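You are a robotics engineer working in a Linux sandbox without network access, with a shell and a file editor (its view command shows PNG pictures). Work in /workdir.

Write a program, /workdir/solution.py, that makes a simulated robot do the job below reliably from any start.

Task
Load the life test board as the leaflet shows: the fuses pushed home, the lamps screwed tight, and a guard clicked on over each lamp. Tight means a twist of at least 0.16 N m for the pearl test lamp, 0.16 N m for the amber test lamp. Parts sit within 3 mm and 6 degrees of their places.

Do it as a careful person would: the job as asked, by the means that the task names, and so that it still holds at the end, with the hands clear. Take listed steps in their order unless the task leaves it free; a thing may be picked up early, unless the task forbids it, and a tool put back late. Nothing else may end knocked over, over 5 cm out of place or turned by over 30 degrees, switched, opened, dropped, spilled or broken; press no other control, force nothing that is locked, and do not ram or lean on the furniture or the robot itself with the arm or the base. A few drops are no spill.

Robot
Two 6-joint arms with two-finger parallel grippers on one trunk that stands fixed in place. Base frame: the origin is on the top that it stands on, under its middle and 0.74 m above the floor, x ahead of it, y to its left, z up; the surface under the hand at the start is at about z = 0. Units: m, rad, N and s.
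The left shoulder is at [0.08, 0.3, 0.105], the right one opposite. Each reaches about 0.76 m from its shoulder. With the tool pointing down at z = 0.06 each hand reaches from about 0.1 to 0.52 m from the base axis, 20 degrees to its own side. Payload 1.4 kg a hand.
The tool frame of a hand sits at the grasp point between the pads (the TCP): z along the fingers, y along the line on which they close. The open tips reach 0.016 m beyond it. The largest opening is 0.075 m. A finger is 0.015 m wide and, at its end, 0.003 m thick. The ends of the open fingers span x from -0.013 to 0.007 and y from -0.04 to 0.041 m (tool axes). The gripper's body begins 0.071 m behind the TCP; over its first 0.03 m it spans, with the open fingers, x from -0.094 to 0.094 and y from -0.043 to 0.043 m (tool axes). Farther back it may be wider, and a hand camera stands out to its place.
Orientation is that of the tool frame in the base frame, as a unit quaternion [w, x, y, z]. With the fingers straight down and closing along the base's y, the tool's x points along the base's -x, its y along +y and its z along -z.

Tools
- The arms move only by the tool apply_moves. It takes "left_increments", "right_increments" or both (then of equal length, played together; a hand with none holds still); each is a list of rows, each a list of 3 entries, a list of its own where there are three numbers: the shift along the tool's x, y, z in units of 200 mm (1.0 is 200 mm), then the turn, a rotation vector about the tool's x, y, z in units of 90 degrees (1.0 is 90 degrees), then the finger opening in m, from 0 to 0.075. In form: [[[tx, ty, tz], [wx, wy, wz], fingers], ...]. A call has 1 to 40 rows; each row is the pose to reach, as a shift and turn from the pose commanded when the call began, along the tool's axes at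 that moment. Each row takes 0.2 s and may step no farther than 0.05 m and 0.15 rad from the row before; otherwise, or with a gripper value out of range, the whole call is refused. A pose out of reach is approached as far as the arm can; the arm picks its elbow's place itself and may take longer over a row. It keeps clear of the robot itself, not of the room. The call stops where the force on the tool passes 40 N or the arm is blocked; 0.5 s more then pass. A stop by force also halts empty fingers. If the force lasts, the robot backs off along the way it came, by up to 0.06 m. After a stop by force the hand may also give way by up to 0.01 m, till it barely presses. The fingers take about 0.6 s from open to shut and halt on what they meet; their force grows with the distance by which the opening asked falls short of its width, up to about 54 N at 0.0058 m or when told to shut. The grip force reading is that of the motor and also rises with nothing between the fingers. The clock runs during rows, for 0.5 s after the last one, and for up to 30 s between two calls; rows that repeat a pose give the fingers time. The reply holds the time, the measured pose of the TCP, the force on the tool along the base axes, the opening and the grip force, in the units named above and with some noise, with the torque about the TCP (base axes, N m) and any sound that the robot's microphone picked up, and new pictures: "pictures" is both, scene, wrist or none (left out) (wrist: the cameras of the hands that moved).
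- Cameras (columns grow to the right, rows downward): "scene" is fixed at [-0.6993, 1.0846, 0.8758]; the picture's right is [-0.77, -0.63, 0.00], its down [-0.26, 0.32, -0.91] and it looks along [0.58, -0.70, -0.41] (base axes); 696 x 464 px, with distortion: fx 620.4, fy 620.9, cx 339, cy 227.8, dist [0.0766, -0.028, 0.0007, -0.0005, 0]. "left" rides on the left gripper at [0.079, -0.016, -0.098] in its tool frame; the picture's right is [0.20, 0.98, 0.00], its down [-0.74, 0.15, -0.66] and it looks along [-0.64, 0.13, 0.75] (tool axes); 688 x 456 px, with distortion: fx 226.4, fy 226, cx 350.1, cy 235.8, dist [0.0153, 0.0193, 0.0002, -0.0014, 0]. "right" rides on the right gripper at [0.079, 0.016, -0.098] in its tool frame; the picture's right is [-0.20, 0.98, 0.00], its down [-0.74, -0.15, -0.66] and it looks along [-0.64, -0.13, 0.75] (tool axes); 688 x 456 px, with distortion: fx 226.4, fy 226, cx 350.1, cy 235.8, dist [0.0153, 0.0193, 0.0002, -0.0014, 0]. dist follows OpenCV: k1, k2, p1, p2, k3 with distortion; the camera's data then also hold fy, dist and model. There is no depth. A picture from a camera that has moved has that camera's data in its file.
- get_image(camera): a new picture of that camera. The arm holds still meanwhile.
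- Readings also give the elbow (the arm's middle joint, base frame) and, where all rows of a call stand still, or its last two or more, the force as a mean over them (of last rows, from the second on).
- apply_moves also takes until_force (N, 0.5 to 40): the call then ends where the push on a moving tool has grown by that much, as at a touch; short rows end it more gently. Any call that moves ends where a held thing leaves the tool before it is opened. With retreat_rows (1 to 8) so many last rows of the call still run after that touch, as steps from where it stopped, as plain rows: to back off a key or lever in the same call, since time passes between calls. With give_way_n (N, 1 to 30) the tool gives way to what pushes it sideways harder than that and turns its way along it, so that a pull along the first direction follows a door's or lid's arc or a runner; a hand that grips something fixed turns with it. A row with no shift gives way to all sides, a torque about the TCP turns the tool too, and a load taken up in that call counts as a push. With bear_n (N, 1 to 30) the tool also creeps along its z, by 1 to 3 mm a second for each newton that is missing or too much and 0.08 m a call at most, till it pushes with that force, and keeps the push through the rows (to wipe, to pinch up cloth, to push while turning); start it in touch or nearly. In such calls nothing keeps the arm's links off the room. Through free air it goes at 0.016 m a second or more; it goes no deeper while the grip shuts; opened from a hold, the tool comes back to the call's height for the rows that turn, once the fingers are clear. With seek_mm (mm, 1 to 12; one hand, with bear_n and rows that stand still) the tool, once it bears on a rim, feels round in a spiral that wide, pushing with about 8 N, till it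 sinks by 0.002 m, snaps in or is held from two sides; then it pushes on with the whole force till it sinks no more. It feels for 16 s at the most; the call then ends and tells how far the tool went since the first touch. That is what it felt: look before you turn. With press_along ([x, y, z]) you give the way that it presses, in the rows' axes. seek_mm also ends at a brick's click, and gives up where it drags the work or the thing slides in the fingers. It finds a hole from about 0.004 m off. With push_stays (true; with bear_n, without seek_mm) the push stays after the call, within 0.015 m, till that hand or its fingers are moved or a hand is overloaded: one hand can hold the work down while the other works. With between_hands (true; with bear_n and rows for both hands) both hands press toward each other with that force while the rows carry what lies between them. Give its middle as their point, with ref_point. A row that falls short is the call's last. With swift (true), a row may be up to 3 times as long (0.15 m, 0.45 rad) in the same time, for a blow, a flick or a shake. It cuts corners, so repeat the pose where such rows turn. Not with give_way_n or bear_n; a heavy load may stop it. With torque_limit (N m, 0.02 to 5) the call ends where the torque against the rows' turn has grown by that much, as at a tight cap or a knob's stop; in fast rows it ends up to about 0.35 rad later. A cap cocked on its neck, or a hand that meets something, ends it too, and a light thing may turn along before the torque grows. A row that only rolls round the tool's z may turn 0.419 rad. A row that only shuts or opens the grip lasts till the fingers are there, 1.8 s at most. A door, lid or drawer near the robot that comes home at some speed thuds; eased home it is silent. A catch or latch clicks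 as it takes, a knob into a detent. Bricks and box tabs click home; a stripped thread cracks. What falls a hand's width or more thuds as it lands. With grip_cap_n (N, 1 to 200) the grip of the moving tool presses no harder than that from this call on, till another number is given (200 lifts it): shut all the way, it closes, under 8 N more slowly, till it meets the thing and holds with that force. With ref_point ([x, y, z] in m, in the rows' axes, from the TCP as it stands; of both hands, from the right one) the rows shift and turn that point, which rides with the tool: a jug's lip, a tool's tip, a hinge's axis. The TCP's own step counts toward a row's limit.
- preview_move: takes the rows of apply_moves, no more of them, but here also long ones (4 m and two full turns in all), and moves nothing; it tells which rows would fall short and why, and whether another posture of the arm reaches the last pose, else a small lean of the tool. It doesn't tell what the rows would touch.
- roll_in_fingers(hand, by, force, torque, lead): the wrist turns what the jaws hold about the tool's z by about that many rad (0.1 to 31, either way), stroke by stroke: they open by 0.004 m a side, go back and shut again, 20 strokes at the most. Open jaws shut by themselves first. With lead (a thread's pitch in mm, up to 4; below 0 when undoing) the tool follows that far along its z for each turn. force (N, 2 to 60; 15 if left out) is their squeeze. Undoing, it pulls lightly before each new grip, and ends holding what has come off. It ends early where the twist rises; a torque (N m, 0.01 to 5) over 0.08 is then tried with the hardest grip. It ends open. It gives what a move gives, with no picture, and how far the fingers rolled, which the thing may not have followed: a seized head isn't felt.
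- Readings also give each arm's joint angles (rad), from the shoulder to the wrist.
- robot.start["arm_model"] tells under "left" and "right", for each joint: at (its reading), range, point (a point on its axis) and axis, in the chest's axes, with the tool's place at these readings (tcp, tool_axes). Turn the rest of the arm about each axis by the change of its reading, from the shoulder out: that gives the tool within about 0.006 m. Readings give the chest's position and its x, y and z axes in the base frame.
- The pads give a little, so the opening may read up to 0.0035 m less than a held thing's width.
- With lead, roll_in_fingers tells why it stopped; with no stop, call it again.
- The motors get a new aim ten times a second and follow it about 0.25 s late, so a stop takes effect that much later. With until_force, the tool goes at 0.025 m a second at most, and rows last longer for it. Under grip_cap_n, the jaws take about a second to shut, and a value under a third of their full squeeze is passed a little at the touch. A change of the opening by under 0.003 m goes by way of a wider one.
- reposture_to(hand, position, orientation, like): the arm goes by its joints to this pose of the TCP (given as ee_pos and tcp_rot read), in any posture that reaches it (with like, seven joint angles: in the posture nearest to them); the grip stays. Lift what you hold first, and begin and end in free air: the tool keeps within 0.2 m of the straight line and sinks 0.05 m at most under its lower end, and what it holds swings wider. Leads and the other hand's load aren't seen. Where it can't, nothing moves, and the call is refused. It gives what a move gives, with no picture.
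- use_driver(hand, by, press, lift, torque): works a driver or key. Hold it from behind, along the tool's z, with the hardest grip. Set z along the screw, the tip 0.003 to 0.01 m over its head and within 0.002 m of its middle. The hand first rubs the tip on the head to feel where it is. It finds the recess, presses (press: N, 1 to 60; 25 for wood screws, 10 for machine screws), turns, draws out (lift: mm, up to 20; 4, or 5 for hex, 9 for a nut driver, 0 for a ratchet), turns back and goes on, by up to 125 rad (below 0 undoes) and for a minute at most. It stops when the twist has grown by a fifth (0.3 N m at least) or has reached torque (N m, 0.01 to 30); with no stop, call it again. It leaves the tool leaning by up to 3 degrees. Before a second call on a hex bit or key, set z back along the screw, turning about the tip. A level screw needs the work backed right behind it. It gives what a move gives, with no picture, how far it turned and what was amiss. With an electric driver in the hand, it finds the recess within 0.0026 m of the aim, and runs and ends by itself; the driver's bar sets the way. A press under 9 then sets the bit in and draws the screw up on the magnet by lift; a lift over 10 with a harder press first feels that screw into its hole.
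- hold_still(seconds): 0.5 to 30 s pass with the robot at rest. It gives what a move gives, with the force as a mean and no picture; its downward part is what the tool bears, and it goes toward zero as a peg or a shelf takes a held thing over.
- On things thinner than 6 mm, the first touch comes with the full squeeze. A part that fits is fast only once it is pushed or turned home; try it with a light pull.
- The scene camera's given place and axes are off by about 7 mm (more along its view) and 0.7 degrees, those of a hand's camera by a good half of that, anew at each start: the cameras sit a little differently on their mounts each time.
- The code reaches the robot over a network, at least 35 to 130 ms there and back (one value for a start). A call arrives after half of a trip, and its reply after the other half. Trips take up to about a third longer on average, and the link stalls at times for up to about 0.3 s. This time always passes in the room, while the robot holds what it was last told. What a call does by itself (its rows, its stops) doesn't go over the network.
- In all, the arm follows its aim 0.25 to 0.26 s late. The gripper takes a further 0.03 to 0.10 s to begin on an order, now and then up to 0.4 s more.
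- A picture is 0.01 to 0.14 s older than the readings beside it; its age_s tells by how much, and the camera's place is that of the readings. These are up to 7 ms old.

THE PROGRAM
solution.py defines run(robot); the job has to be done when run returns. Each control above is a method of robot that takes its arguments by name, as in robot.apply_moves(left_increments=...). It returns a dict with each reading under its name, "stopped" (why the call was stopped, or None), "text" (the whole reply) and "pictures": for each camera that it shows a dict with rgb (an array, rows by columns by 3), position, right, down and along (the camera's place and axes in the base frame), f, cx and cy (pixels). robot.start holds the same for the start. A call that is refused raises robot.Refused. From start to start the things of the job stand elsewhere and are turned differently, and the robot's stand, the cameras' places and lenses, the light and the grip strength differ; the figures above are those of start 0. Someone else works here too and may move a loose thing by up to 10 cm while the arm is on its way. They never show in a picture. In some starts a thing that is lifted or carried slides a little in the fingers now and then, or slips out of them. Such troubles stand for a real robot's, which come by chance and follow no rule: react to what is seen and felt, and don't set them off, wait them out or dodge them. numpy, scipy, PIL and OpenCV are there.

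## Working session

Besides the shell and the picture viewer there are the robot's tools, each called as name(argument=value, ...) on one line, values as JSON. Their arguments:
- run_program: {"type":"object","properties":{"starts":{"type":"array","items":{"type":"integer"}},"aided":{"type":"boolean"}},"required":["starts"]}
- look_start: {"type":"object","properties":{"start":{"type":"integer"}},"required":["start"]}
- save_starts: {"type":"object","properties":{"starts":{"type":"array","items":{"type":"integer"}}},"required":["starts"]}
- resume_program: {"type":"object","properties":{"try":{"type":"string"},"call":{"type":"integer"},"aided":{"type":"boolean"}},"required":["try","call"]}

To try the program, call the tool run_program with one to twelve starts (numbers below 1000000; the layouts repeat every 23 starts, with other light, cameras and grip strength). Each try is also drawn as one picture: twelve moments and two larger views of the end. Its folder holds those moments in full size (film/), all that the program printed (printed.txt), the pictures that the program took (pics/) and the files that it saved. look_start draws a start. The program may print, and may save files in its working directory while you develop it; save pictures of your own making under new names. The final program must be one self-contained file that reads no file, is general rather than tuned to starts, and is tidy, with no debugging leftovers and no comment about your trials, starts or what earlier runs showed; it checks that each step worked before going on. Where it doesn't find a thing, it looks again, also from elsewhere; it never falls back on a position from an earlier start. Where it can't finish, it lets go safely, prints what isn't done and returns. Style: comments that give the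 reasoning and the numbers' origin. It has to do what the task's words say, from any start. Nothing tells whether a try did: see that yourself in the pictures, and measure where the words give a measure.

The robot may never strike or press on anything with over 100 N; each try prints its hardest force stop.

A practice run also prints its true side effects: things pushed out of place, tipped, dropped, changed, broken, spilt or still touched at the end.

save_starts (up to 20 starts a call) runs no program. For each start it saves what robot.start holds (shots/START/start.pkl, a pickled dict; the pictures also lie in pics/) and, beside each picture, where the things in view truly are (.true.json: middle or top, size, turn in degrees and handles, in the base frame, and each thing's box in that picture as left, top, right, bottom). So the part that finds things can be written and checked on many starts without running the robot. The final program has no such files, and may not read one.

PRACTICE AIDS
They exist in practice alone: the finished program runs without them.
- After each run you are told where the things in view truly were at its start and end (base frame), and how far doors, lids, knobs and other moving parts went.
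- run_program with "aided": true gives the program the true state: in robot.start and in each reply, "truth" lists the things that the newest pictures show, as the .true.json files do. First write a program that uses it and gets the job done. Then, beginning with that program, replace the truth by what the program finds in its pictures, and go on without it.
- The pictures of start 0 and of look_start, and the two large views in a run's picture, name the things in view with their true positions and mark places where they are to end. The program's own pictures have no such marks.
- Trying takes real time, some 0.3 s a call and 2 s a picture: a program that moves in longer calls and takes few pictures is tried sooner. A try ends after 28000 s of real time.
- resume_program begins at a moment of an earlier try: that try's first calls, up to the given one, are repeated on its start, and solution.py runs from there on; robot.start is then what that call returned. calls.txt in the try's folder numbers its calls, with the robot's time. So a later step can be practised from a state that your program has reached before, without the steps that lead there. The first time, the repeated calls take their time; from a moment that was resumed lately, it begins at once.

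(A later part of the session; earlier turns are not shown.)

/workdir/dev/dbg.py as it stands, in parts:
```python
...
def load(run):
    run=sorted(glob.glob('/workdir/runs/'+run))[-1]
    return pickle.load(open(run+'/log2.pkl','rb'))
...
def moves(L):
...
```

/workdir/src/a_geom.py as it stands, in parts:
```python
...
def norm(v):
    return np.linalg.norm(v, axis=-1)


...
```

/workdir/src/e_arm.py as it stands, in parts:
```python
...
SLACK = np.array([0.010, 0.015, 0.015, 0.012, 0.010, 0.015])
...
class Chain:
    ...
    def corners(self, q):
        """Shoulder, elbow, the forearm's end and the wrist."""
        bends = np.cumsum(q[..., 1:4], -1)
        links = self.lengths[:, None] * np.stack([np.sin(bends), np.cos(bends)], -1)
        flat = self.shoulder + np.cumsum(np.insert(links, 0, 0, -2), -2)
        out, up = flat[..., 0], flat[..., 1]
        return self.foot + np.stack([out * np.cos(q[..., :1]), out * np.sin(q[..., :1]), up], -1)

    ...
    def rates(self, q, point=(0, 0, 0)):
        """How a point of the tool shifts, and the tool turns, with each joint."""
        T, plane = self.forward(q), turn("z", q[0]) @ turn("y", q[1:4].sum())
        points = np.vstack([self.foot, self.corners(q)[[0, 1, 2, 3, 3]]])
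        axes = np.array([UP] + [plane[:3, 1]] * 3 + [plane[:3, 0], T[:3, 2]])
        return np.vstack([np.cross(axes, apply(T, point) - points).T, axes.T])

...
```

```bash
cd /workdir && cat src/a_geom.py src/b_cam.py src/c_board.py; cat dev/rec.py dev/mk.sh dev/ev.sh dev/dbg.py
```

```text
import re

import cv2
import numpy as np
from scipy.ndimage import gaussian_filter1d
from scipy.optimize import linear_sum_assignment
from scipy.sparse.csgraph import dijkstra
from scipy.spatial.transform import Rotation

# ---------------------------------------------------------------- geometry
# A pose is a 4 x 4 matrix. Lengths are in m and angles in rad.

DEG = np.pi / 180
UP = np.array([0.0, 0.0, 1.0])
HANDS = ("left", "right")


def rot(vector):
    return cv2.Rodrigues(np.asarray(vector, float))[0]


def rotvec(matrix):
    return Rotation.from_matrix(matrix[:3, :3]).as_rotvec()


def pose(rotation=None, position=None):
    T = np.eye(4)
    if rotation is not None:
        T[:3, :3] = rotation[:3, :3]
    if position is not None:
        T[:3, 3] = position
    return T


def shift(x, y, z):
    """A shift as a pose; arrays give a stack of poses."""
    position = np.stack(np.broadcast_arrays(x, y, z), -1)
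    T = np.tile(np.eye(4), position.shape[:-1] + (1, 1))
    T[..., :3, 3] = position
    return T


def turn(axis, angle):
    """A turn about the axis "x", "y" or "z" as a pose; an array gives a stack of poses."""
    i, j = {"x": (1, 2), "y": (2, 0), "z": (0, 1)}[axis]
    T = np.tile(np.eye(4), np.shape(angle) + (1, 1))
    T[..., i, i] = T[..., j, j] = np.cos(angle)
    T[..., j, i] = np.sin(angle)
    T[..., i, j] = -T[..., j, i]
    return T


def about(point, T):
    """The motion T with its turn taken about a point."""
    return shift(*point) @ T @ shift(*-np.asarray(point))


def twist(x):
    """Pose from three shifts and a rotation vector."""
    return pose(rot(x[3:6]), x[:3])


def inv(T):
    return pose(T[:3, :3].T, -T[:3, :3].T @ T[:3, 3])


def apply(T, points):
    """Points moved by a pose, or by each of a stack of poses."""
    points = np.asarray(points, float)
    position = T[..., None, :3, 3] if points.ndim > 1 else T[..., :3, 3]
    return points @ np.swapaxes(T[..., :3, :3], -1, -2) + position


def norm(v):
    return np.linalg.norm(v, axis=-1)


def unit(v):
    return v / (np.linalg.norm(v, axis=-1, keepdims=True) + 1e-12)


def wrap(angle):
    return (angle + np.pi) % (2 * np.pi) - np.pi


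def yaw_of(T):
    """Turn about the vertical, read from the y axis: it is level in parts and tool alike."""
    return np.arctan2(-T[0, 1], T[1, 1])


def tilt_of(T):
    return np.arccos(np.clip(T[2, 2], -1, 1))


def nearest_rotation(matrix):
    u, _, vt = np.linalg.svd(matrix)
    return u @ vt


def difference(A, B):
    """Shift and rotation vector that lead from pose B to pose A, in their common frame."""
    return np.r_[A[:3, 3] - B[:3, 3], rotvec(A[:3, :3] @ B[:3, :3].T)]


def moved(T, d):
    """The inverse of difference."""
    return pose(rot(d[3:]) @ T[:3, :3], T[:3, 3] + d[:3])


def jacobian(function, x, step=1e-6):
    y = function(x)
    return y, np.stack([(function(x + step * e) - y) / step for e in np.eye(len(x))], -1)


# ---------------------------------------------------------------- pictures
# Things are measured by laying the edges of a model over a picture. An edge point is a row of
# twelve numbers: its place, its tangent, the direction that leads out across it, and the mix of
# R, G and B that falls in that direction.

BRIGHT = np.array([0.33, 0.34, 0.33])
DARK = -BRIGHT
REDDISH = np.array([1.0, -1.0, 0.0])
BLUISH = np.array([0.0, -1.0, 1.0])
ANY_STEP = np.zeros(3)     # for shiny metal, which may be lighter or darker than its background


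class Picture:
    def __init__(self, data):
        self.rgb = np.asarray(data["rgb"], np.float32)
        self.height, self.width = self.rgb.shape[:2]
        self.focal = np.array([data["f"], data.get("fy", data["f"])], float)
        self.centre = np.array([data["cx"], data["cy"]], float)
        self.dist = np.array(data.get("dist", np.zeros(5)), float)
        axes = np.c_[data["right"], data["down"], data["along"]]
        self.read = pose(nearest_rotation(axes), data["position"])   # by the motors
        self.pose = self.read                                        # best estimate
        self.hidden = np.zeros((self.height, self.width), np.uint8)  # covered by the gripper
        self.hidden_between = self.hidden.copy()                     # the same for a thing between the fingers

    def pixels(self, points):
        """Pixels of points given in the camera's frame."""
        z = np.maximum(points[..., 2], 1e-3)
        x, y = points[..., 0] / z, points[..., 1] / z
        x, y = np.clip(x, -9, 9), np.clip(y, -9, 9)
        r2 = np.minimum(x * x + y * y, 6)    # the lens formula holds only near the picture
        k1, k2, p1, p2, k3 = self.dist
        gain = 1 + r2 * (k1 + r2 * (k2 + r2 * k3))
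        u = x * gain + 2 * p1 * x * y + p2 * (r2 + 2 * x * x)
        v = y * gain + p1 * (r2 + 2 * y * y) + 2 * p2 * x * y
        return np.stack([u, v], -1) * self.focal + self.centre

    def project(self, points):
        return self.pixels(apply(inv(self.pose), points))

    def on_level(self, pixels, z):
        """Where the rays through these pixels meet the level z."""
        K = np.array([[self.focal[0], 0, self.centre[0]], [0, self.focal[1], self.centre[1]], [0, 0, 1]])
        pixels = np.asarray(pixels, float).reshape(-1, 1, 2)
        flat = cv2.undistortPointsIter(pixels, K, self.dist, None, None, (3, 30, 1e-6))[:, 0]
        rays = np.c_[flat, np.ones(len(flat))] @ self.pose[:3, :3].T
        return self.pose[:3, 3] + rays * ((z - self.pose[2, 3]) / np.minimum(rays[:, 2], -1e-3))[:, None]

    def free(self, pixels, hidden=None):
        """Which pixels are in the picture and not covered."""
        hidden = self.hidden if hidden is None else hidden
        u, v = pixels[..., 0], pixels[..., 1]
        inside = (u > 3) & (u < self.width - 4) & (v > 3) & (v < self.height - 4)
        rows = np.clip(v + 0.5, 0, self.height - 1).astype(int)
        columns = np.clip(u + 0.5, 0, self.width - 1).astype(int)
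        return inside & (hidden[rows, columns] == 0)

    def sample(self, pixels, image=None):
        image = self.rgb if image is None else image
        grid = np.asarray(pixels, np.float32)
        if grid.ndim == 2:
            return self.sample(grid[None], image)[0]
        return cv2.remap(image, grid[..., 0], grid[..., 1], cv2.INTER_LINEAR,
                         borderMode=cv2.BORDER_REPLICATE)

    def cover(self, mask, points, margin=3):
        """Mark the outline of a convex body (points in the camera's frame) in a mask."""
        points = points[points[:, 2] > 0.01]
        if len(points) > 2:
            hull = cv2.convexHull(np.round(self.pixels(points)).astype(np.int32))
            cv2.fillConvexPoly(mask, hull, 1)
            if margin:
                cv2.polylines(mask, [hull], True, 1, 2 * margin)


def is_colour(rgb, name):
    """Colour classes by ratios, wide enough for shade and for the cameras' colour casts."""
    red, green, blue = np.moveaxis(rgb, -1, 0)
    if name == "red":
        return (red > 1.8 * green + 10) & (blue > 0.6 * green)
    if name == "blue":
        return (blue > 1.2 * green + 8) & (blue > 1.4 * red + 8)
    if name == "amber":
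        return (red > 1.12 * green + 5) & (green > 1.45 * blue + 5)
    if name == "pearl":
        return (rgb.min(-1) > 0.68 * rgb.max(-1)) & (green > 125)
    if name == "green":
        return (green > 1.3 * red + 15) & (green > blue)
    return (rgb.max(-1) < 110) & (np.abs(green - red) < 30)     # black


def top_view(picture, z, cell):
    """The picture laid on the level z of the bench within reach: places, colours, which are seen."""
    x, y = np.meshgrid(np.arange(0.0, 0.62, cell), np.arange(-0.8, 0.85, cell), indexing="ij")
    places = np.stack([x, y, np.full_like(x, z)], -1)
    local = apply(inv(picture.pose), places)
    pixels = picture.pixels(local)
    return places, picture.sample(pixels), picture.free(pixels) & (local[..., 2] > 0.02)


def peaks(score, count, radius, least):
    """The highest cells of a map that reach a least value, at least radius cells apart."""
    score, found = score.copy(), []
    for _ in range(count):
        i, j = np.unravel_index(score.argmax(), score.shape)
        if score[i, j] < least:
            break
        found.append((float(score[i, j]), i, j))
        cv2.circle(score, (int(j), int(i)), radius, -1e9, -1)
    return found


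def line_edge(a, b, outward, colour, count, trim=0.12):
    a, b = np.asarray(a, float), np.asarray(b, float)
    t = np.linspace(trim, 1 - trim, count)[:, None]
    return np.c_[a + t * (b - a), np.tile(np.r_[unit(b - a), outward, colour], (count, 1))]


def arc_edge(centre, radius, colour, count, middle=0.0, half=np.pi):
    """Points of a level circle within half of the bearing middle."""
    a = middle + half * (2 * (np.arange(count) + 0.5) / count - 1)
    out = np.c_[np.cos(a), np.sin(a), 0 * a]
    return np.c_[np.asarray(centre) + radius * out, np.cross(UP, out), out, np.tile(colour, (count, 1))]


def crease_edge(eye, points, tangent, a, b, colour):
    """A crease between faces with the normals a and b is an outline where just one faces the eye."""
    edges = np.hstack(np.broadcast_arrays(points, tangent, a + b, colour))
    return edges[(((eye - points) * a).sum(1) > 0) != (((eye - points) * b).sum(1) > 0)]


def rim_edge(eye, radius, z, up, out, colour, count):
    """Outline at the upper or lower (up: 1, -1), outer or inner (out: 1, -1) rim of a tube."""
    arc = arc_edge(z * UP, radius, colour, count)
    return crease_edge(eye, arc[:, :3], arc[:, 3:6], up * UP, out * arc[:, 6:9], colour)


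def cone_edge(eye, low, high, colour, count):
    """Outline on both flanks of a cone about the z axis between two (radius, z)."""
    radius, z = np.tile(np.linspace(low, high, 2 * count + 1)[1::2].T, 2)
    slope = (high[0] - low[0]) / (high[1] - low[1])
    cosine = (radius - slope * (z - eye[2])) / (norm(eye[:2]) + 1e-9)
    a = np.arctan2(eye[1], eye[0]) + np.repeat([1, -1], count) * np.arccos(np.clip(cosine, -1, 1))
    out = np.c_[np.cos(a), np.sin(a), 0 * a]
    points, normal = radius[:, None] * out + z[:, None] * UP, unit(out - slope * UP)
    edges = np.hstack(np.broadcast_arrays(points, unit(np.cross(normal, points - eye)), normal, colour))
    return edges[np.abs(cosine) < 0.95]


def ball_edge(eye, centre, radius, colour, count):
    towards, sine = unit(eye - centre), min(radius / norm(eye - centre), 0.99)
    u, a = unit(np.cross(towards, [0.01, 0.02, 1])), np.arange(count)[:, None] * 2 * np.pi / count
    normal = sine * towards + np.sqrt(1 - sine ** 2) * (u * np.cos(a) + np.cross(towards, u) * np.sin(a))
    return np.hstack(np.broadcast_arrays(centre + radius * normal, unit(np.cross(normal, towards)), normal, colour))


def find_edges(picture, edges, T, reach, hidden):
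    """Search across each model edge (T: model to camera) for the step in colour that it makes.

    Gives which points are in view, which of them were found, where, and the edges' normals.
    """
    points = apply(T, edges[:, :3])
    at = picture.pixels(points)
    along = unit(picture.pixels(points + 1e-4 * edges[:, 3:6] @ T[:3, :3].T) - at)
    out = picture.pixels(points + 1e-4 * edges[:, 6:9] @ T[:3, :3].T) - at
    normal = np.c_[along[:, 1], -along[:, 0]]
    normal *= np.sign((normal * out).sum(1))[:, None]
    steps = np.arange(-reach - 2, reach + 2.01, 0.5)
    line = at[:, None] + steps[None, :, None] * normal[:, None]
    profile = sum(picture.sample(line + k * along[:, None]) for k in (-0.8, 0, 0.8)) / 3
    slope, colour = -2 * gaussian_filter1d(profile, 1.4, axis=1, order=1), edges[:, None, 9:12]
    fall = np.where(colour.any(2), (slope * colour).sum(2), np.abs(slope).mean(2))
    inner = fall[:, 1:-1]
    peak = (inner >= fall[:, :-2]) & (inner > fall[:, 2:]) & (np.abs(steps[1:-1]) <= reach)
    # Steps under 3 grey levels a pixel are grain; of the others, near and strong ones win.
    score = np.sqrt(np.where(peak & (inner > 3), inner, 0)) * np.exp(-0.5 * (steps[1:-1] / reach) ** 2)
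    i, j = np.arange(len(edges)), score.argmax(1) + 1
    a, b, c = fall[i, j - 1], fall[i, j], fall[i, j + 1]
    offset = steps[j] + np.clip(0.25 * (a - c) / np.minimum(a - 2 * b + c, -1e-6), -0.5, 0.5)
    visible = (points[:, 2] > 0.02) & picture.free(at, hidden)
    return visible, visible & (score.max(1) > 0), at + offset[:, None] * normal, normal


class Fit:
    """Fits the parameters x of a model's pose, place(x) in the camera's frame, to a picture.

    edges_of(eye) gives the model's edges as seen from that point of its own frame. spread is
    how far x is expected to lie from zero: standard deviations or a covariance matrix.
    """

    def __init__(self, picture, edges_of, place, spread, reaches=(8, 5, 3, 2), start=None, hidden=None):
        spread = np.asarray(spread, float)
        prior = np.diag(spread ** -2.0) if spread.ndim == 1 else np.linalg.inv(spread)
        x = np.zeros(len(spread)) if start is None else np.array(start, float)
        information = prior
        for reach in reaches:
            edges = edges_of(inv(place(x))[:3, 3])
            _, found, at, normal = find_edges(picture, edges, place(x), reach, hidden)
            points, at, normal = edges[found, :3], at[found], normal[found]
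            if len(points) < 4:
                break
            miss, J = jacobian(lambda v: ((picture.pixels(apply(place(v), points)) - at) * normal).sum(1), x)
            step = np.zeros(len(x))
            for width in np.array([1.0, 0.6, 0.4, 0.3, 0.25]) * reach:
                # Blur and glare move an edge by some 0.7 px; strays count less and less.
                weight = 1 / (1 + ((miss + J @ step) / width) ** 2) ** 2 / 0.7 ** 2
                information = J.T @ (J * weight[:, None]) + prior
                step = -np.linalg.solve(information, J.T @ (weight * miss) + prior @ x)
            x = x + step
        self.x, self.pose, self.covariance = x, place(x), np.linalg.inv(information)
        self.information = information - prior
        self.edges = edges_of(inv(self.pose)[:3, 3])
        self.visible, found, at, normal = find_edges(picture, self.edges, self.pose, 2, hidden)
        miss = ((picture.pixels(apply(self.pose, self.edges[:, :3])) - at) * normal).sum(1)
        self.matched = found & (np.abs(miss) < 0.9)
        self.count = int(self.matched.sum())
        self.share = self.count / max(int(self.visible.sum()), 1)
        self.score = self.count * self.share - 0.5 * x @ prior @ x


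# ---------------------------------------------------------------- the board
# Its frame lies on the bench under its middle, x from the fuse bases to the lamp holders and
# y towards station 1. The sizes are measured in hand camera pictures taken from many sides.

BOARD_HALF = (0.065, 0.210)
BOARD_TOP = 0.022
STATION_Y = (0.16, 0.08, 0.0, -0.08, -0.16)
BASE_X, BASE_HALF, BASE_TOP = -0.036, 0.018, BOARD_TOP + 0.014     # fuse bases
PIN_Y, HOLE_RADIUS = 0.0095, 0.0026
HOLDER_X, HOLDER_RADIUS, HOLDER_TOP = 0.024, 0.0192, BOARD_TOP + 0.0273   # lamp holders
BORE_RADIUS, BORE_TOP = 0.0142, BOARD_TOP + 0.024
FLANGE_RADIUS, FLANGE_TOP = 0.0257, BOARD_TOP + 0.005


def board_edges(eye, fused=(), lamped=(), guarded=()):
    """The board's edges, without those that the parts at the named stations cover."""
    edges = []
    w, l = BOARD_HALF
    for s in (1, -1):
        for a, b, out, count in (([s * w, -l], [s * w, l], [s, 0, 0], 40),
                                 ([-w, s * l], [w, s * l], [0, s, 0], 14)):
            # The brown top meets either the green mat or the board's own shaded side.
            facing = np.dot(eye[:2] - a, out[:2])
            if facing < 0 or facing > 0.04:
                colour = REDDISH if facing < 0 else np.array([0.9, -0.3, 0.0])
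                edges.append(line_edge(a + [BOARD_TOP], b + [BOARD_TOP], out, colour, count, 0.03))
    for station, y in enumerate(STATION_Y):
        top = np.array([BASE_X, y, BASE_TOP])
        for out in np.array([[1, 0, 0], [-1, 0, 0], [0, 1, 0], [0, -1, 0]]):
            middle, side = top + BASE_HALF * out, BASE_HALF * np.array([-out[1], out[0], 0])
            edges.append(line_edge(middle - side, middle + side, out, BRIGHT, 6))
        if station not in fused:
            edges += [arc_edge(top + [0, s * PIN_Y, 0], HOLE_RADIUS, DARK, 8) for s in (1, -1)]
        away = np.arctan2(y - eye[1], HOLDER_X - eye[0])
        if station not in guarded:
            edges.append(arc_edge([HOLDER_X, y, HOLDER_TOP], HOLDER_RADIUS, BRIGHT, 24))
            edges.append(arc_edge([HOLDER_X, y, FLANGE_TOP], FLANGE_RADIUS, BRIGHT, 12, away + np.pi, 1.7))
        if station not in lamped:
            edges.append(arc_edge([HOLDER_X, y, BORE_TOP], BORE_RADIUS, [0, 0, -1], 12, away, 1.5))
    return np.vstack(edges)


def board_guesses(picture, cell=0.004):
    """Likely board poses: a brown slab on green with two rows of pale spots."""
    places, rgb, seen = top_view(picture, BOARD_TOP + 0.006, cell)
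    red, green, blue = np.moveaxis(rgb, -1, 0)
    mat = seen & is_colour(rgb, "green")
    brown = seen & (red > 1.10 * green + 3) & (red < 2.1 * green) & (blue > 0.55 * green)
    pale = seen & ~mat & ~brown & (green > 120)
    u, v = np.meshgrid(*[np.arange(-n, n + 1) * cell for n in (40, 64)], indexing="ij")
    guesses = []
    for yaw in np.arange(-24, 25, 4) * DEG:
        x, y = u * np.cos(yaw) + v * np.sin(yaw), v * np.cos(yaw) - u * np.sin(yaw)
        beyond = np.maximum(np.abs(x) - BOARD_HALF[0], np.abs(y) - BOARD_HALF[1])
        aside = np.abs(y[..., None] - STATION_Y).min(-1)
        base = (aside < BASE_HALF) & (np.abs(x - BASE_X) < BASE_HALF)
        holder = np.hypot(aside, x - HOLDER_X) < FLANGE_RADIUS
        slab, border = (beyond < 0) * 1.0, ((beyond > 0) & (beyond < 0.02)) * 1.0
        bare = slab * ~(base | holder)
        kernels = ((brown, bare - 1.5 * base - holder - border), (mat, 0.5 * border - slab),
                   (pale, base + 0.5 * holder - 0.5 * bare))
        score = sum(cv2.filter2D(kind.astype(np.float32), -1, kernel, borderType=cv2.BORDER_CONSTANT)
                    for kind, kernel in kernels)
        guesses += [(value, places[i, j], yaw) for value, i, j in peaks(score, 3, 10, 250)]
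    kept = []
    for _, place, yaw in sorted(guesses, key=lambda g: -g[0]):
        if all(norm(place[:2] - T[:2, 3]) > 0.04 for T in kept):
            kept.append(shift(place[0], place[1], 0) @ turn("z", yaw))
    return kept[:3]


def find_board(picture):
    """Best fit of the board in a picture whose pose is known only roughly, or None."""
    fits = []
    for guess in board_guesses(picture):
        centre = inv(picture.pose) @ guess
        # The hand may lean by some degrees from its reading, so several leans are tried.
        for lean in ((0, 0), (4, 0), (-4, 0), (0, 4), (0, -4)):
            fits.append(Fit(picture, board_edges, lambda x: centre @ twist(x), [0.02] * 3 + [0.1] * 3,
                            (12, 10, 8, 6, 4, 3, 2), start=np.r_[0, 0, 0, np.array(lean) * DEG, 0]))
            if fits[-1].share > 0.85:
                break
    return max(fits, key=lambda f: f.score, default=None)



import pickle as _pk, time as _tm, traceback as _tb
_LOG=[]; _TXT=open('trace.txt','w'); _NOTES=[]
np.set_printoptions(precision=1,suppress=True,linewidth=220)
def note(*a):
    print('[%d %.0fs]'%(len(_LOG)-1,_T[0]),*a,file=_TXT,flush=True)
def keep(name,obj): _NOTES.append((len(_LOG)-1,name,obj))
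_T=[0]
def truth(bench,part,T):
    tr=[t for t in _LOG[-1][2].get('truth') or [] if t['name'].endswith(part.name)]
    if not tr: return ''
    W=shift(.3,round(bench.board[1,3]*20)/20,0)@inv(bench.board)@T
    c=apply(W,[0,0,{'fuse':.018,'lamp':.044,'guard':.057}[part.name]])
    t=min(tr,key=lambda t:norm(c-t['centre']))
    return 'TRUE %s err %s tilt %d/%.1f yaw %d/%.1f'%(t['centre'],((c-t['centre'])*1e3).round(1),t['tilt'],tilt_of(W)/DEG,t['yaw']+90,yaw_of(W)/DEG)
class _Rec:
    def __init__(s,r): s._r=r; s.start=r.start; s.Refused=r.Refused; _LOG.append(('start',{},_small(r.start)))
    def __getattr__(s,n):
        def f(**kw):
            r=getattr(s._r,n)(**kw); _LOG.append((n,kw,_small(r))); _T[0]=r.get('time_s',_T[0])
            ex={k:v for k,v in r.items() if not k.startswith(('left_','right_','chest','left joints allow','right joints allow')) and k not in('text','time_s','pictures','truth','taken') and v is not None}
            if ex: note('   <%s>'%n,ex)
            return r
        return f
def _small(r):
    r=dict(r)
    if r.get('pictures'): r['pictures']={c:{**p,'rgb':cv2.imencode('.png',np.asarray(p['rgb'],np.uint8))[1]} for c,p in r['pictures'].items()}
    return r
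_run=run
def run(robot):
    try: _run(_Rec(robot))
    except Exception: note(_tb.format_exc()); print(_tb.format_exc()[-600:])
    finally: _pk.dump((_LOG,_NOTES),open('log2.pkl','wb'))
#!/bin/bash
# dev build: all modules with the trace lines, an optional experiment, and the recorder
cd /workdir; cat src/[a-z]_*.py ${1:+dev/$1} dev/rec.py > solution.py; python3 -m py_compile solution.py; date
#!/bin/bash
# events of runs
for d in "$@"; do echo "== $d"; grep -h "MISHAP\|DROP\|BARRED\|GONE\|Traceback\|Error\|<.*>\|NOTE" $d/trace.txt | grep -v "{'heard': 'snap'}\|{'heard': 'click'}\|torque grew\|<preview_move>" | cut -c1-${W:-150} | awk '{k=$0; sub(/^\[[^]]*\]/,"",k); if(k==p){c++} else {if(c)print "   x"c+1; c=0; print}; p=k} END{if(c)print "   x"c+1}' | head -${N:-14}; done
import glob,pickle,time,sys,json,os
for _f in sorted(glob.glob('/workdir/src/[a-y]_*.py')): exec(compile(open(_f).read(),_f,'exec'))
np.set_printoptions(precision=4,suppress=True,linewidth=220)
def save(f,im): cv2.imwrite('/workdir/tmp/'+f,np.ascontiguousarray(np.clip(im,0,255).astype(np.uint8)[...,::-1]))
def views(run,h):
    L=pickle.load(open('/workdir/runs/'+run+'/log.pkl','rb')); out=[]; last={}
    for n,(name,kw,r,cmd) in enumerate(L):
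        last={**last,**r}
        if h in (r.get('pictures') or {}):
            c=Picture(r['pictures'][h]); c.r=last; c.n=n; c.q=np.array(last[h+'_joint angles'])[[0,1,3,4,5,6]]; c.cmd=cmd[h]; c.opening=last[h+'_grip_width']
            c.tool=pose(Rotation.from_quat(last[h+'_tcp_rot'],scalar_first=True).as_matrix(),last[h+'_ee_pos']); out.append(c)
    return out
def big(p,S=2): return cv2.resize(p.rgb,None,fx=S,fy=S,interpolation=cv2.INTER_CUBIC).clip(0,255).astype(np.uint8)
def dots(im,px,S=2,col=(255,0,255),r=16):
    for p in px:
        if np.abs(p).max()<3000: cv2.circle(im,tuple(np.round(((p+.5)*S-.5)*16).astype(int).tolist()),r,col,-1,cv2.LINE_AA,4)
    return im
def drawfit(p,f,S=2,im=None):
    if im is None: im=big(p,S)
    px=p.pixels(apply(f.pose,f.edges[:,:3]))
    dots(im,px[f.matched],S,(255,0,255)); dots(im,px[f.visible&~f.matched],S,(255,255,0)); return im
def grid(ims,cols):
    h=max(i.shape[0] for i in ims);w=max(i.shape[1] for i in ims); M=np.zeros(((len(ims)+cols-1)//cols*h,cols*w,3),np.uint8)
    for k,i in enumerate(ims): M[k//cols*h:k//cols*h+i.shape[0],k%cols*w:k%cols*w+i.shape[1]]=i
    return M
def load(run):
    run=sorted(glob.glob('/workdir/runs/'+run))[-1]
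    return pickle.load(open(run+'/log2.pkl','rb'))
def pic(L,n,cam=None):
    ps=L[n][2]['pictures']; p=ps[cam] if cam else list(ps.values())[0]
    return Picture({**p,'rgb':cv2.imdecode(p['rgb'],1)})
def note(*a): print(*a)
def keep(*a): pass
def truth(*a): return ''
def looks(N): return {n:o for n,name,o in N if name=='look'}
def restore(L,N,n):
    """picture n with pose and mask as the run had them"""
    o=looks(N)[n]; p=pic(L,n); p.pose=o['pose']; p.opening=o['opening']; mount=inv(o['tool'])@o['pose']
    class C: pass
    a=C(); a.side=1 if o['hand']=='left' else -1; a.calibration=C(); a.calibration.mount=lambda:mount; a.calibration.tool=lambda *k:o['tool']; p.q=p.heading=0; Arm.orient(a,p); return p,o
KIND={k.name:k for k in KINDS}
def T_of(r,h): return pose(Rotation.from_quat(r[h+'_tcp_rot'],scalar_first=True).as_matrix(),r[h+'_ee_pos'])
def moves(L):
    ch={h:Chain(L[0][2],h) for h in HANDS}; aim={}; q={h:ch[h].solve(T_of(L[0][2],h)) for h in HANDS}; out=[]
    for n,(name,kw,r) in enumerate(L):
        if name=='reposture_to':
            h=kw['hand']; aim[h]=pose(Rotation.from_quat(kw['orientation'],scalar_first=True).as_matrix(),kw['position']); q[h]=ch[h].solve(T_of(r,h))
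        elif name=='apply_moves':
            h='left' if 'left_increments' in kw else 'right'; rows=kw[h+'_increments']; a0=ch[h].solve(aim[h])
            aim[h]=aim[h]@pose(rot(np.array(rows[-1][1])*np.pi/2),np.array(rows[-1][0])*.2); q1=ch[h].solve(T_of(r,h))
            out.append(dict(n=n,h=h,rows=len(rows),a0=a0,a1=ch[h].solve(aim[h]),q0=q[h],q1=q1,F=np.array(r[h+'_ft_force']),stopped=r['stopped'],fingers=rows[-1][2],chain=ch[h])); q[h]=q1
    return out
```

```bash
cd /workdir && awk -F'[][ ]' '$2>=225 && $2<=252' runs/016_start0/trace.txt | cut -c1-200; echo; awk -F'[][ ]' '$2>=255 && $2<=271' runs/016_start4/trace.txt | cut -c1-200
```

```text
[226 379s]    board right (37, 1.0) [-0.4  0.4 -0. ] [ 0.  -0.   0.1]
[226 379s]    locate amber lamp 40 0.87 [-0.1  0.1  0.2] [-0.1 -0.  -0. ] TRUE [0.306, -0.499, 0.049] err [-0.6 -0.2  1.9] tilt 0/0.1 yaw 12/0.8
[228 382s]    board right (22, 0.96) [0. 0. 0.] [0. 0. 0.]
[228 382s]    locate amber lamp 39 0.97 [ 1.3  0.3 -0.3] [-0.  -0.1  0. ] TRUE [0.306, -0.499, 0.049] err [0.7 0.1 1.6] tilt 0/0.1 yaw 12/0.8
[228 382s]       settle [-0.2  1.3  3.5] [-0.2 -0.3  0. ] [  1.   21.6  11.3 -14.   -3.5  10.2]
[229 384s]       settle [-0.6  1.1 -1. ] [0.2 0.4 0.9] [ -0.7  12.9   3.5 -12.5  -3.  -13.2]
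[230 385s]       settle [ 0.5 -0.2  0.9] [-0.3 -0.2  1.3] [  0.4 -16.4  -2.   -8.5  -0.2 -10.9]
[233 389s]    gripped 0.0473 [-0.2  0.3  0.7] [0. 3. 0.]
[234 391s]    lifted 0.7706356559030736 0.798385652093842 0.0473 [-0.5 -0.2 -1.3]
[235 391s]    <preview_move> {'every row is in reach': ''}
[237 396s]    board right (223, 0.98) [ 0.1 -0.8  0. ] [-0.2 -0.  -0.1]
[237 396s]    hold amber lamp 63 0.93 [-0.3  0.5  0.3] [ 0.7 -0.7 -0.1] TRUE [0.327, -0.12, 0.109] err [-0.6  0.1  0.2] tilt 0/1.1 yaw 70/59.6
[239 398s]    board right (217, 0.99) [-0.6  0.7 -0.1] [0.1 0.1 0.1]
[239 398s]    hold amber lamp 57 0.84 [-0.2  0.5  0.3] [ 0.5 -0.6 -0. ] TRUE [0.324, -0.12, 0.097] err [ 0.1 -0.1  0.3] tilt 1/0.2 yaw 70/60.2
[239 398s]       settle [ 0.2 -0.1  0.3] [-0.  -0.2  0.2] [ -3.6  15.8  10.   -9.7 -12.6 -12.3]
[240 400s]    lowered [ 0.  -0.3  0.6] [-0.1 -0.1  0. ] [-0.2  0.6  3.8]
[241 402s]    touched 0.5440167047254113 [-1.3  0.6  4.5]
[245 406s]    board right (216, 0.97) [ 0.1 -0.  -0.1] [ 0. -0.  0.]
[245 406s]    locate amber lamp 37 0.8 [-1.4 -0.5  2.6] [-0.1  0.1  0. ] TRUE [0.324, -0.12, 0.076] err [-1.5 -0.5  2.6] tilt 0/0.1 yaw 70/0.0
[247 412s]    board right (157, 0.91) [-1.1  0.8  0.3] [0.1 0.3 0.2]
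[247 412s]    locate amber lamp 36 0.9 [ 1.9 -0.1 -1.4] [ 0.  0. -0.] TRUE [0.324, -0.12, 0.076] err [ 0.5 -0.6  1.2] tilt 0/0.0 yaw 70/0.8
[249 415s]    board right (117, 0.89) [-0.8 -0.2 -0. ] [-0.1  0.1 -0. ]
[249 415s]    locate amber lamp 41 0.89 [-0.3 -0.3 -0. ] [-0.  0. -0.] TRUE [0.324, -0.12, 0.076] err [ 0.2 -0.9  1.2] tilt 0/0.0 yaw 70/0.8
[249 415s]       settle [-0.8  0.2  0.1] [ 15.7 -18.4  -0.1] [-1.9 14.9  5.2 -7.2  6.7 -9.5]
[250 417s]       settle [-0.3 -0.2  0.3] [ 15.4 -18.6  -0.1] [-3.  13.6  3.  -6.4  5.4 -6.1]
[251 418s]       settle [-0.2  0.1 -2.8] [ 15.  -18.1  -0.1] [-2.2  6.3  1.4 -4.8  4.7 -3.7]
[252 420s]       settle [ 0.2 -0.3 -0.4] [ 15.4 -18.4  -0.2] [  2.4 -13.   -1.7  -2.   11.9  -1.6]

[256 443s]    board right (78, 0.79) [-0.4  0.2  0.6] [ 0.  -0.1  0.1]
[256 443s]    locate amber lamp 25 0.71 [-1.6  0.2  0.3] [0.1 0.  0. ] TRUE [0.338, -0.21, 0.049] err [0.2 0.9 0.1] tilt 0/0.1 yaw 20/4.5
[256 443s]       settle [2.2 2.1 1.6] [ 0.6  0.2 -0.4] [  4.9   6.1  25.5 -19.6  11.7  -0.6]
[257 445s]       settle [1.2 1.8 1.1] [ 0.5  0.5 -0.2] [  3.3   2.6  15.9  15.9  15.4 -17.6]
[258 446s]       settle [0.2 1.3 0.7] [ 0.3  0.8 -0.1] [  2.4   0.5  10.4  11.   17.2 -18.6]
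[259 448s]       settle [-0.3  0.6  0.4] [ 0.1  0.9 -0. ] [  1.5  -0.2   6.4   9.3  16.8 -19.4]
[262 451s]    gripped 0.0473 [ 0.3 -0.8  0.3] [-2.  2.  3.]
[263 453s]    lifted 0.3888561387654921 0.4921440696412649 0.0473 [-0.3  0.4 -1.1]
[264 453s]    <preview_move> {'every row is in reach': ''}
[266 459s]    board right (128, 0.99) [-0.1 -1.5 -1.4] [-0.3 -0.   0. ]
[266 459s]    hold amber lamp 50 0.81 [-0.8  0.2 -0.1] [ 1.6 -1.  -0.6] TRUE [0.327, 0.181, 0.116] err [ 0.2 -0.   0.6] tilt 2/1.9 yaw 60/44.4
[268 461s]    board right (130, 0.98) [-0.8  0.3 -0.8] [-0.   0.1  0. ]
[268 461s]    hold amber lamp 51 0.82 [-1.   0.2  0.3] [ 1.5 -0.6 -0.5] TRUE [0.325, 0.18, 0.104] err [0.  0.  0.3] tilt 0/0.3 yaw 60/44.8
[268 461s]       settle [ 0.8 -0.2  7.3] [-0.2  0.2 -0.2] [ -1.9 -30.8  70.2 -51.3  -5.8   0.3]
[269 463s]       settle [ 0.7  1.5 -5.1] [-0.7  1.1 -0.7] [ -1.2   1.6  41.7 -22.9  -0.2  10.7]
[270 464s]       settle [1.7 2.4 0.2] [-0.4  0.7 -0.7] [ -1.1 -33.6  44.7 -23.4  -1.7   6.6]
[271 466s]       settle [-2.5 -3.   5.5] [-1.   1.4 -1.1] [ -1.  -17.1  47.8 -23.1   0.7   8.4]
```

```bash
cd /workdir && cat > tmp/mv.py <<'E'
exec(open('/workdir/dev/dbg.py').read())
np.set_printoptions(precision=3)
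L,N=load(sys.argv[1]); a,b=int(sys.argv[2]),int(sys.argv[3])
M={m['n']:m for m in moves(L)}
for n in range(a,b+1):
    if n in M:
        m=M[n]; t=L[n][2]['text']
        print(n,m['h'][0],m['rows'],'aim',m['a1'],'q',m['q1'],'lead',((m['a1']-m['q1'])*1e3).round(0),'F',m['F'].round(0), 'OOR' if 'out of reach' in t else '', m['stopped'] or '')
    else: print(n,L[n][0])
E
python3 tmp/mv.py 016_start0 236 250; python3 tmp/mv.py 016_start4 258 270
```

```text
236 r 23 aim [ 0.597  0.22   1.33   1.45  -0.009  0.079] q [ 0.592  0.21   1.312  1.462 -0.016  0.067] lead [  6.  10.  18. -12.   7.  12.] F [0. 0. 1.]  
237 get_image
238 r 5 aim [ 0.583  0.226  1.369  1.414 -0.041  0.045] q [ 0.587  0.21   1.359  1.423 -0.029  0.057] lead [ -4.  16.  10. -10. -13. -12.] F [ 0.  0. -0.]  
239 get_image
240 r 8 aim [ 0.582  0.229  1.449  1.331 -0.039  0.066] q [ 0.587  0.214  1.438  1.344 -0.027  0.059] lead [ -6.  15.  12. -13. -12.   6.] F [-0.  1.  4.]  
241 r 6 aim [ 0.582  0.229  1.449  1.331 -0.039  0.066] q [ 0.586  0.215  1.436  1.345 -0.03   0.058] lead [ -4.  14.  13. -15. -10.   8.] F [-1.  1.  4.]  
242 r 1 aim [ 0.587  0.211  1.429  1.347 -0.029  0.058] q [ 0.587  0.213  1.436  1.346 -0.029  0.057] lead [-0. -2. -6.  1.  0.  0.] F [-1.  0. -2.]  
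243 r 1 aim [ 0.587  0.211  1.429  1.347 -0.029  0.058] q [ 0.587  0.213  1.435  1.347 -0.029  0.057] lead [-1. -2. -6.  0.  0.  0.] F [-1. -0. -0.]  
244 r 7 aim [ 0.589  0.174  1.215  1.574 -0.029  0.06 ] q [ 0.59   0.193  1.233  1.562 -0.027  0.059] lead [ -2. -20. -18.  12.  -2.   1.] F [-0.  0. -1.]  
245 get_image
246 r 23 aim [ 0.716 -0.273  1.827  1.161 -0.04  -2.057] q [ 0.721 -0.281  1.813  1.179 -0.032 -2.047] lead [ -5.   8.  14. -18.  -8. -10.] F [-1.  0.  1.]  
247 get_image
248 r 8 aim [ 0.713 -0.255  2.043  0.921 -0.018 -2.057] q [ 0.715 -0.27   2.038  0.928 -0.025 -2.048] lead [ -2.  15.   5.  -7.   7. -10.] F [-0. -0.  2.]  
249 get_image
250 r 4 aim [ 0.714 -0.254  2.039  0.924 -0.012 -2.053] q [ 0.717 -0.268  2.036  0.931 -0.017 -2.047] lead [-3. 14.  3. -6.  5. -6.] F [-1.  0.  0.]  
258 r 4 aim [ 0.319 -0.275  2.093  0.754 -0.02  -0.021] q [ 0.317 -0.276  2.083  0.743 -0.037 -0.002] lead [  2.   1.  10.  11.  17. -19.] F [ 1. -0.  0.]  
259 r 4 aim [ 0.318 -0.276  2.089  0.756 -0.017 -0.025] q [ 0.316 -0.276  2.083  0.746 -0.034 -0.005] lead [  1.  -0.   6.   9.  17. -19.] F [-1.  1. -1.]  
260 r 1 aim [ 0.315 -0.277  2.082  0.745 -0.032 -0.004] q [ 0.313 -0.276  2.082  0.746 -0.038 -0.003] lead [ 2. -1.  0. -1.  6. -1.] F [-1.  0. -1.]  
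261 r 1 aim [ 0.315 -0.277  2.082  0.745 -0.032 -0.004] q [ 0.315 -0.276  2.083  0.746 -0.038 -0.003] lead [-0. -0. -0. -1.  5. -1.] F [-0. -0.  1.]  
262 r 1 aim [ 0.315 -0.277  2.082  0.745 -0.032 -0.004] q [ 0.316 -0.276  2.082  0.746 -0.038 -0.003] lead [-1. -1.  1. -2.  5. -1.] F [ 0. -1.  0.]  
263 r 7 aim [ 0.307 -0.307  1.972  0.869 -0.036 -0.01 ] q [ 0.31  -0.287  1.983  0.858 -0.04  -0.004] lead [ -2. -20. -12.  11.   4.  -6.] F [-0.  0. -1.]  
264 preview_move
265 r 25 aim [1.087 0.803 0.486 1.255 0.006 0.058] q [ 1.077  0.801  0.446  1.272 -0.012  0.048] lead [ 10.   2.  40. -18.  18.  10.] F [-1. -4. -3.]  
266 get_image
267 r 7 aim [ 1.064  0.773  0.551  1.204 -0.044  0.048] q [ 1.066  0.804  0.481  1.255 -0.038  0.048] lead [ -2. -31.  70. -51.  -6.   0.] F [1. 2. 2.]  
268 get_image
269 r 5 aim [ 1.064  0.83   0.525  1.222 -0.04   0.069] q [ 1.065  0.828  0.483  1.245 -0.04   0.059] lead [ -1.   2.  42. -23.  -0.  11.] F [-3. -3. -2.]  
270 r 5 aim [ 1.064  0.792  0.514  1.229 -0.039  0.065] q [ 1.066  0.825  0.47   1.253 -0.037  0.059] lead [ -1. -34.  45. -23.  -2.   7.] F [-2. -2. -2.]  
```

```bash
cd /workdir && cat > tmp/off.py <<'E'
exec(open('/workdir/dev/dbg.py').read())
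np.set_printoptions(precision=1)
L,N=load(sys.argv[1]); hand=sys.argv[2]
M={m['n']:m for m in moves(L)}
for n in range(len(L)):
    if L[n][0]=='reposture_to' and L[n][1]['hand']==hand: print(n,'relax')
    if n in M and M[n]['h']==hand:
        m=M[n]; ch=m['chain']; d=m['q1']-m['q0']
        if 'out of reach' in L[n][2]['text']: print(n,'OOR')
        if m['rows']<=9 and (np.abs(d[1:4])>0.02).all():
            reach=norm((ch.corners(m['q1'])[3]-ch.foot)[:2])
            lag=SLACK*[1,0.45+2.2*reach,1,1,1,1]*np.sign(d)
            e=(m['a1']-m['q1']-lag)*[0,1,1,1,0,0]
            v=ch.rates(m['q1'])@e; out=np.array([np.cos(m['q1'][0]),np.sin(m['q1'][0])])
            print(n,'reach %.2f'%reach,'e',e[1:4]*1e3,'radial %.1f z %.1f pitch %.1f'%(v[:2]@out*1e3,v[2]*1e3,e.sum()*1e3),'az %.2f'%m['q1'][0])
E
python3 tmp/off.py 016_start4 right | head -50; python3 - <<'E'
exec(open('/workdir/dev/dbg.py').read())
L,N=load('016_start4')
print(L[265][2]['text']); print(L[2][2]['text'])
E
```

```text
2 relax
3 reach 0.35 e [  6.    4.1 -29.1] radial 7.1 z -2.7 pitch -19.0 az 0.01
21 reach 0.18 e [ 4.6 -3.4  1.8] radial 0.5 z 0.1 pitch 3.1 az -0.35
25 reach 0.27 e [-5.4 -1.  -1.9] radial 0.1 z 1.6 pitch -8.4 az 1.05
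75 reach 0.34 e [-2.  -1.5 -3.9] radial 1.5 z 0.8 pitch -7.4 az 1.29
92 reach 0.35 e [ 0.2 -3.4 -3.5] radial 1.7 z 0.6 pitch -6.7 az 0.97
94 reach 0.32 e [ 9.9  0.3 -1.1] radial 1.2 z -3.0 pitch 9.2 az 0.96
125 reach 0.29 e [-1.2 -6.7  3.4] radial 1.5 z 1.8 pitch -4.6 az 1.24
149 reach 0.32 e [-0.  -7.6  4.8] radial 1.1 z 1.9 pitch -2.8 az 0.04
255 reach 0.24 e [-8.4 10.5 -7.6] radial -1.0 z -0.6 pitch -5.5 az 0.32
274 relax
277 reach 0.49 e [-12.1   0.7 -14.2] radial 2.8 z 7.5 pitch -25.7 az 1.07
279 reach 0.49 e [ -9.8  -2.9 -10.4] radial 2.6 z 7.1 pitch -23.0 az 1.07
286 reach 0.49 e [ -6.7  12.6 -14.3] radial 0.7 z 0.6 pitch -8.4 az 1.08
359 reach 0.37 e [-6.6  3.7  2.9] radial -1.5 z 1.2 pitch -0.1 az 0.11
377 relax
387 reach 0.47 e [ -2.9   7.9 -10.2] radial 0.9 z -0.5 pitch -5.3 az 1.00
391 reach 0.45 e [ -3.3  28.3 -15.5] radial -0.7 z -5.8 pitch 9.4 az 0.99
475 reach 0.42 e [10.7 -7.  -7.7] radial 3.5 z -2.2 pitch -4.0 az 0.89
479 reach 0.40 e [ 11.6 -35.2  20.7] radial 2.2 z 4.5 pitch -2.9 az 0.90
481 reach 0.39 e [-30.  -33.2  15.3] radial -2.2 z 19.6 pitch -47.8 az 0.89
568 reach 0.38 e [-0.5 -7.3 -0.3] radial 2.1 z 2.0 pitch -8.0 az 0.32
590 reach 0.26 e [-2.4  0.7 -4.1] radial 0.7 z 1.1 pitch -5.8 az 0.85
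596 relax
606 relax
610 reach 0.26 e [-6.5  2.6 -8.8] radial 1.1 z 2.3 pitch -12.6 az 0.86
616 relax
620 reach 0.26 e [-3.3 -3.9 -1.6] radial 1.3 z 2.7 pitch -8.7 az 0.86
626 relax
630 reach 0.26 e [-1.1  0.3 -8.7] radial 1.7 z 1.4 pitch -9.4 az 0.85
636 relax
640 reach 0.26 e [-4.5  3.  -9.2] radial 1.1 z 1.6 pitch -10.7 az 0.85
646 relax
648 reach 0.16 e [  5.7 -27.4  24.7] radial 2.6 z 5.5 pitch 3.0 az 0.85
time_s: 458.6
left_ee_pos: [0.1113, 0.4917, 0.199]
left_tcp_rot: [0.081, -0.607, 0.788, 0.064]
left_ft_force: [-0.1, 1.7, 1.2]
left_mean force: [0.71, 0.54, 0.9]
left_torque: [-0.03, 0.01, 0.02]
left_grip_width: 0.0683
left_gripper_force: 0.0
left_joint angles: [-1.309, -0.253, 0.0, 1.731, 1.457, 1.573, 0.003]
left_elbow: [0.0481, 0.256, 0.361]
right_ee_pos: [0.3184, 0.1892, 0.148]
right_tcp_rot: [0.256, -0.47, 0.828, 0.168]
right_ft_force: [-1.4, -3.9, -3.1]
right_mean force: [-1.33, -3.21, -1.94]
right_torque: [0.03, 0.01, 0.04]
right_grip_width: 0.0473
right_gripper_force: 25.1
right_joint angles: [1.079, 0.799, 0.0, 0.689, 1.03, 1.56, 0.049]
right_elbow: [0.159, -0.1161, 0.289]
right joints allow a turn about the tool's z of: [1.92, -2.094]
chest position: [-0.0, 0.0001, 0.105]
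chest axes: [[1.0, 0.0, 0.0], [0.0, 1.0, 0.0], [0.0, 0.0, 1.0]]
time_s: 1.6
left_ee_pos: [0.3974, 0.2941, 0.1237]
left_tcp_rot: [-0.003, -0.001, 1.0, -0.005]
left_ft_force: [-1.1, 0.2, 0.1]
left_torque: [0.01, -0.01, 0.01]
left_grip_width: 0.075
left_gripper_force: 0.1
left_joint angles: [0.01, 0.433, 0.0, 1.302, 1.41, 1.56, 0.012]
left_elbow: [0.1911, 0.299, 0.3452]
right_ee_pos: [0.3984, -0.2935, 0.1193]
right_tcp_rot: [-0.001, 0.002, 1.0, 0.006]
right_ft_force: [0.2, 0.5, -0.3]
right_torque: [-0.03, 0.0, 0.01]
right_grip_width: 0.075
right_gripper_force: 0.0
right_joint angles: [0.012, 0.433, 0.0, 1.318, 1.391, 1.559, 0.016]
right_elbow: [0.191, -0.2981, 0.345]
chest position: [-0.0, 0.0001, 0.105]
chest axes: [[1.0, 0.0, 0.0], [0.0, 1.0, 0.0], [0.0, 0.0, 1.0]]
```

```bash
cd /workdir && python3 tmp/mv.py 016_start4 271 292 | cut -c1-220; awk -F'[][ ]' '$2>=272 && $2<=292' runs/016_start4/trace.txt | grep -v board| cut -c1-150
```

```text
271 r 4 aim [ 1.065  0.804  0.498  1.269 -0.037  0.074] q [ 1.066  0.821  0.45   1.292 -0.038  0.065] lead [ -1. -17.  48. -23.   1.   8.] F [-1. -2. -2.]  
272 r 4 aim [ 1.065  0.846  0.481  1.261 -0.036  0.045] q [ 1.065  0.842  0.443  1.289 -0.04   0.056] lead [ -0.   4.  38. -28.   4. -11.] F [-2. -5. -1.]  
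273 r 5 aim [ 1.064  0.843  0.42   1.27  -0.036  0.05 ] q [ 1.064  0.848  0.379  1.292 -0.038  0.056] lead [  0.  -5.  41. -22.   1.  -7.] F [-2. -3. -1.]  
274 reposture_to
275 r 4 aim [ 1.064  0.848  0.41   1.292 -0.038  0.056] q [ 1.066  0.849  0.43   1.293 -0.038  0.057] lead [ -1.  -1. -20.  -1.   0.  -1.] F [ 1.  1. -0.]  
276 preview_move
277 r 4 aim [ 1.076  0.778  0.497  1.245 -0.024  0.034] q [ 1.071  0.813  0.482  1.271 -0.03   0.048] lead [  5. -35.  16. -26.   6. -14.] F [1. 2. 1.]  
278 get_image
279 r 3 aim [ 1.084  0.759  0.563  1.19  -0.014  0.035] q [ 1.074  0.792  0.551  1.212 -0.027  0.044] lead [ 10. -33.  12. -22.  13.  -9.] F [2. 4. 2.]  
280 get_image
281 r 4 aim [ 1.08   0.756  0.559  1.184 -0.018  0.071] q [ 1.075  0.792  0.548  1.209 -0.026  0.056] lead [  5. -36.  11. -25.   8.  15.] F [1. 2. 1.]  
282 r 4 aim [ 1.078  0.755  0.555  1.183 -0.02   0.072] q [ 1.074  0.79   0.551  1.206 -0.028  0.055] lead [  4. -36.   4. -23.   8.  17.] F [ 2.  2. -0.]  
283 r 4 aim [ 1.076  0.75   0.554  1.184 -0.022  0.073] q [ 1.075  0.774  0.555  1.194 -0.024  0.065] lead [  1. -24.  -0. -10.   2.   8.] F [ 0. -0. -1.]  
284 r 4 aim [ 1.075  0.757  0.58   1.186 -0.022  0.08 ] q [ 1.074  0.775  0.575  1.193 -0.025  0.073] lead [  1. -17.   5.  -7.   3.   7.] F [1. 2. 1.]  
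285 r 4 aim [ 1.075  0.744  0.579  1.168 -0.022  0.054] q [ 1.074  0.775  0.573  1.189 -0.025  0.069] lead [  0. -31.   6. -21.   3. -15.] F [2. 3. 1.]  
286 r 9 aim [ 1.085  0.715  0.728  1.056 -0.033  0.036] q [ 1.076  0.744  0.701  1.082 -0.029  0.057] lead [  9. -30.  28. -26.  -4. -21.] F [2. 3. 2.]  
287 r 10 aim [ 1.085  0.715  0.728  1.056 -0.033  0.036] q [ 1.077  0.735  0.72   1.066 -0.028  0.053] lead [  8. -20.   9. -10.  -5. -18.] F [3. 2. 1.]  
288 r 1 aim [ 1.076  0.729  0.722  1.06  -0.025  0.054] q [ 1.076  0.733  0.726  1.06  -0.026  0.057] lead [ 0. -4. -4. -1.  1. -2.] F [ 1.  0. -0.]  
289 r 1 aim [ 1.076  0.729  0.722  1.06  -0.025  0.054] q [ 1.076  0.733  0.726  1.06  -0.026  0.057] lead [ 0. -4. -4. -1.  1. -2.] F [-0. -1.  0.]  
290 r 8 aim [ 1.065  0.587  0.741  1.174 -0.033  0.044] q [ 1.07   0.625  0.745  1.167 -0.029  0.051] lead [ -5. -38.  -3.   7.  -4.  -7.] F [ 0.  1. -2.]  
291 get_image
292 r 6 aim [ 1.058  0.608  0.475  1.313 -0.036  0.042] q [ 1.067  0.618  0.502  1.301 -0.028  0.05 ] lead [ -8. -11. -27.  12.  -8.  -8.] F [1. 2. 1.]  
[272 467s]       settle [-1.1 -2.1 -2.7] [-1.6  1.6 -0.6] [ -0.    3.7  37.5 -27.6   3.8 -11. ]
[273 469s]       settle [ 6.2  8.4 15.2] [ 1.1 -0.2 -0.7] [  0.   -4.7  40.7 -21.6   1.3  -6.5]
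[274 470s] MISHAP the right hand does not get to its place
[276 471s]    <preview_move> {'every row is in reach': ''}
[278 472s]    slid? 47 0.76 34.6 | 46 0.74 34.0
[278 472s]    hold amber lamp 47 0.76 [-0.8  0.1  0.4] [ 1.  -0.8 -0.4] TRUE [0.324, 0.175, 0.097] err [-0.1  0.9 -0.1] tilt 2/1.6 yaw 60/44.7
[280 474s]    slid? 48 0.77 36.0 | 45 0.73 32.5
[280 474s]    hold amber lamp 48 0.77 [-1.   0.1  0.4] [ 1.1 -0.2 -0.4] TRUE [0.324, 0.177, 0.09] err [ 0.3  0.3 -0.3] tilt 1/1.7 yaw 61/44.9
[280 474s]       settle [-0.6 -3.8 -7.3] [-1.5  0.9 -0.1] [ 10.1 -32.8  12.1 -22.4  12.8  -9. ]
[281 476s]       settle [-0.3 -1.6 -5.9] [-1.   0.9 -0.6] [  4.7 -36.1  11.1 -25.    8.   15.3]
[282 477s]       settle [-0.4 -1.5 -5.7] [-0.9  0.9 -0.5] [  3.7 -35.7   4.2 -22.9   8.3  16.7]
[283 479s]       settle [1.4 1.7 2.5] [ 0.4  0.3 -1.1] [  1.2 -24.5  -0.5  -9.5   2.3   8.4]
[284 480s]       settle [-1.6 -1.7 -4.4] [-0.4  1.1 -1.4] [  0.7 -17.5   5.1  -7.3   3.4   7.1]
[285 481s]       settle [-0.3 -0.3 -3.3] [-0.2  0.8 -1.3] [  0.2 -31.5   6.2 -20.7   2.9 -14.7]
[286 484s]    lowered [0.1 1.1 0.2] [ 0.2  0.3 -0.6] [1.6 2.7 2.4]
[287 486s]    touched 0.24372179478227007 [3.  2.1 0.6]
[291 490s]    locate amber lamp 36 1.0 [ 1.8  2.1 -0.7] [ 0.   0.1 -0. ] TRUE [0.324, 0.18, 0.076] err [ 1.8  2.1 -0.7] tilt 0/0.1 yaw 60/-0.0
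```

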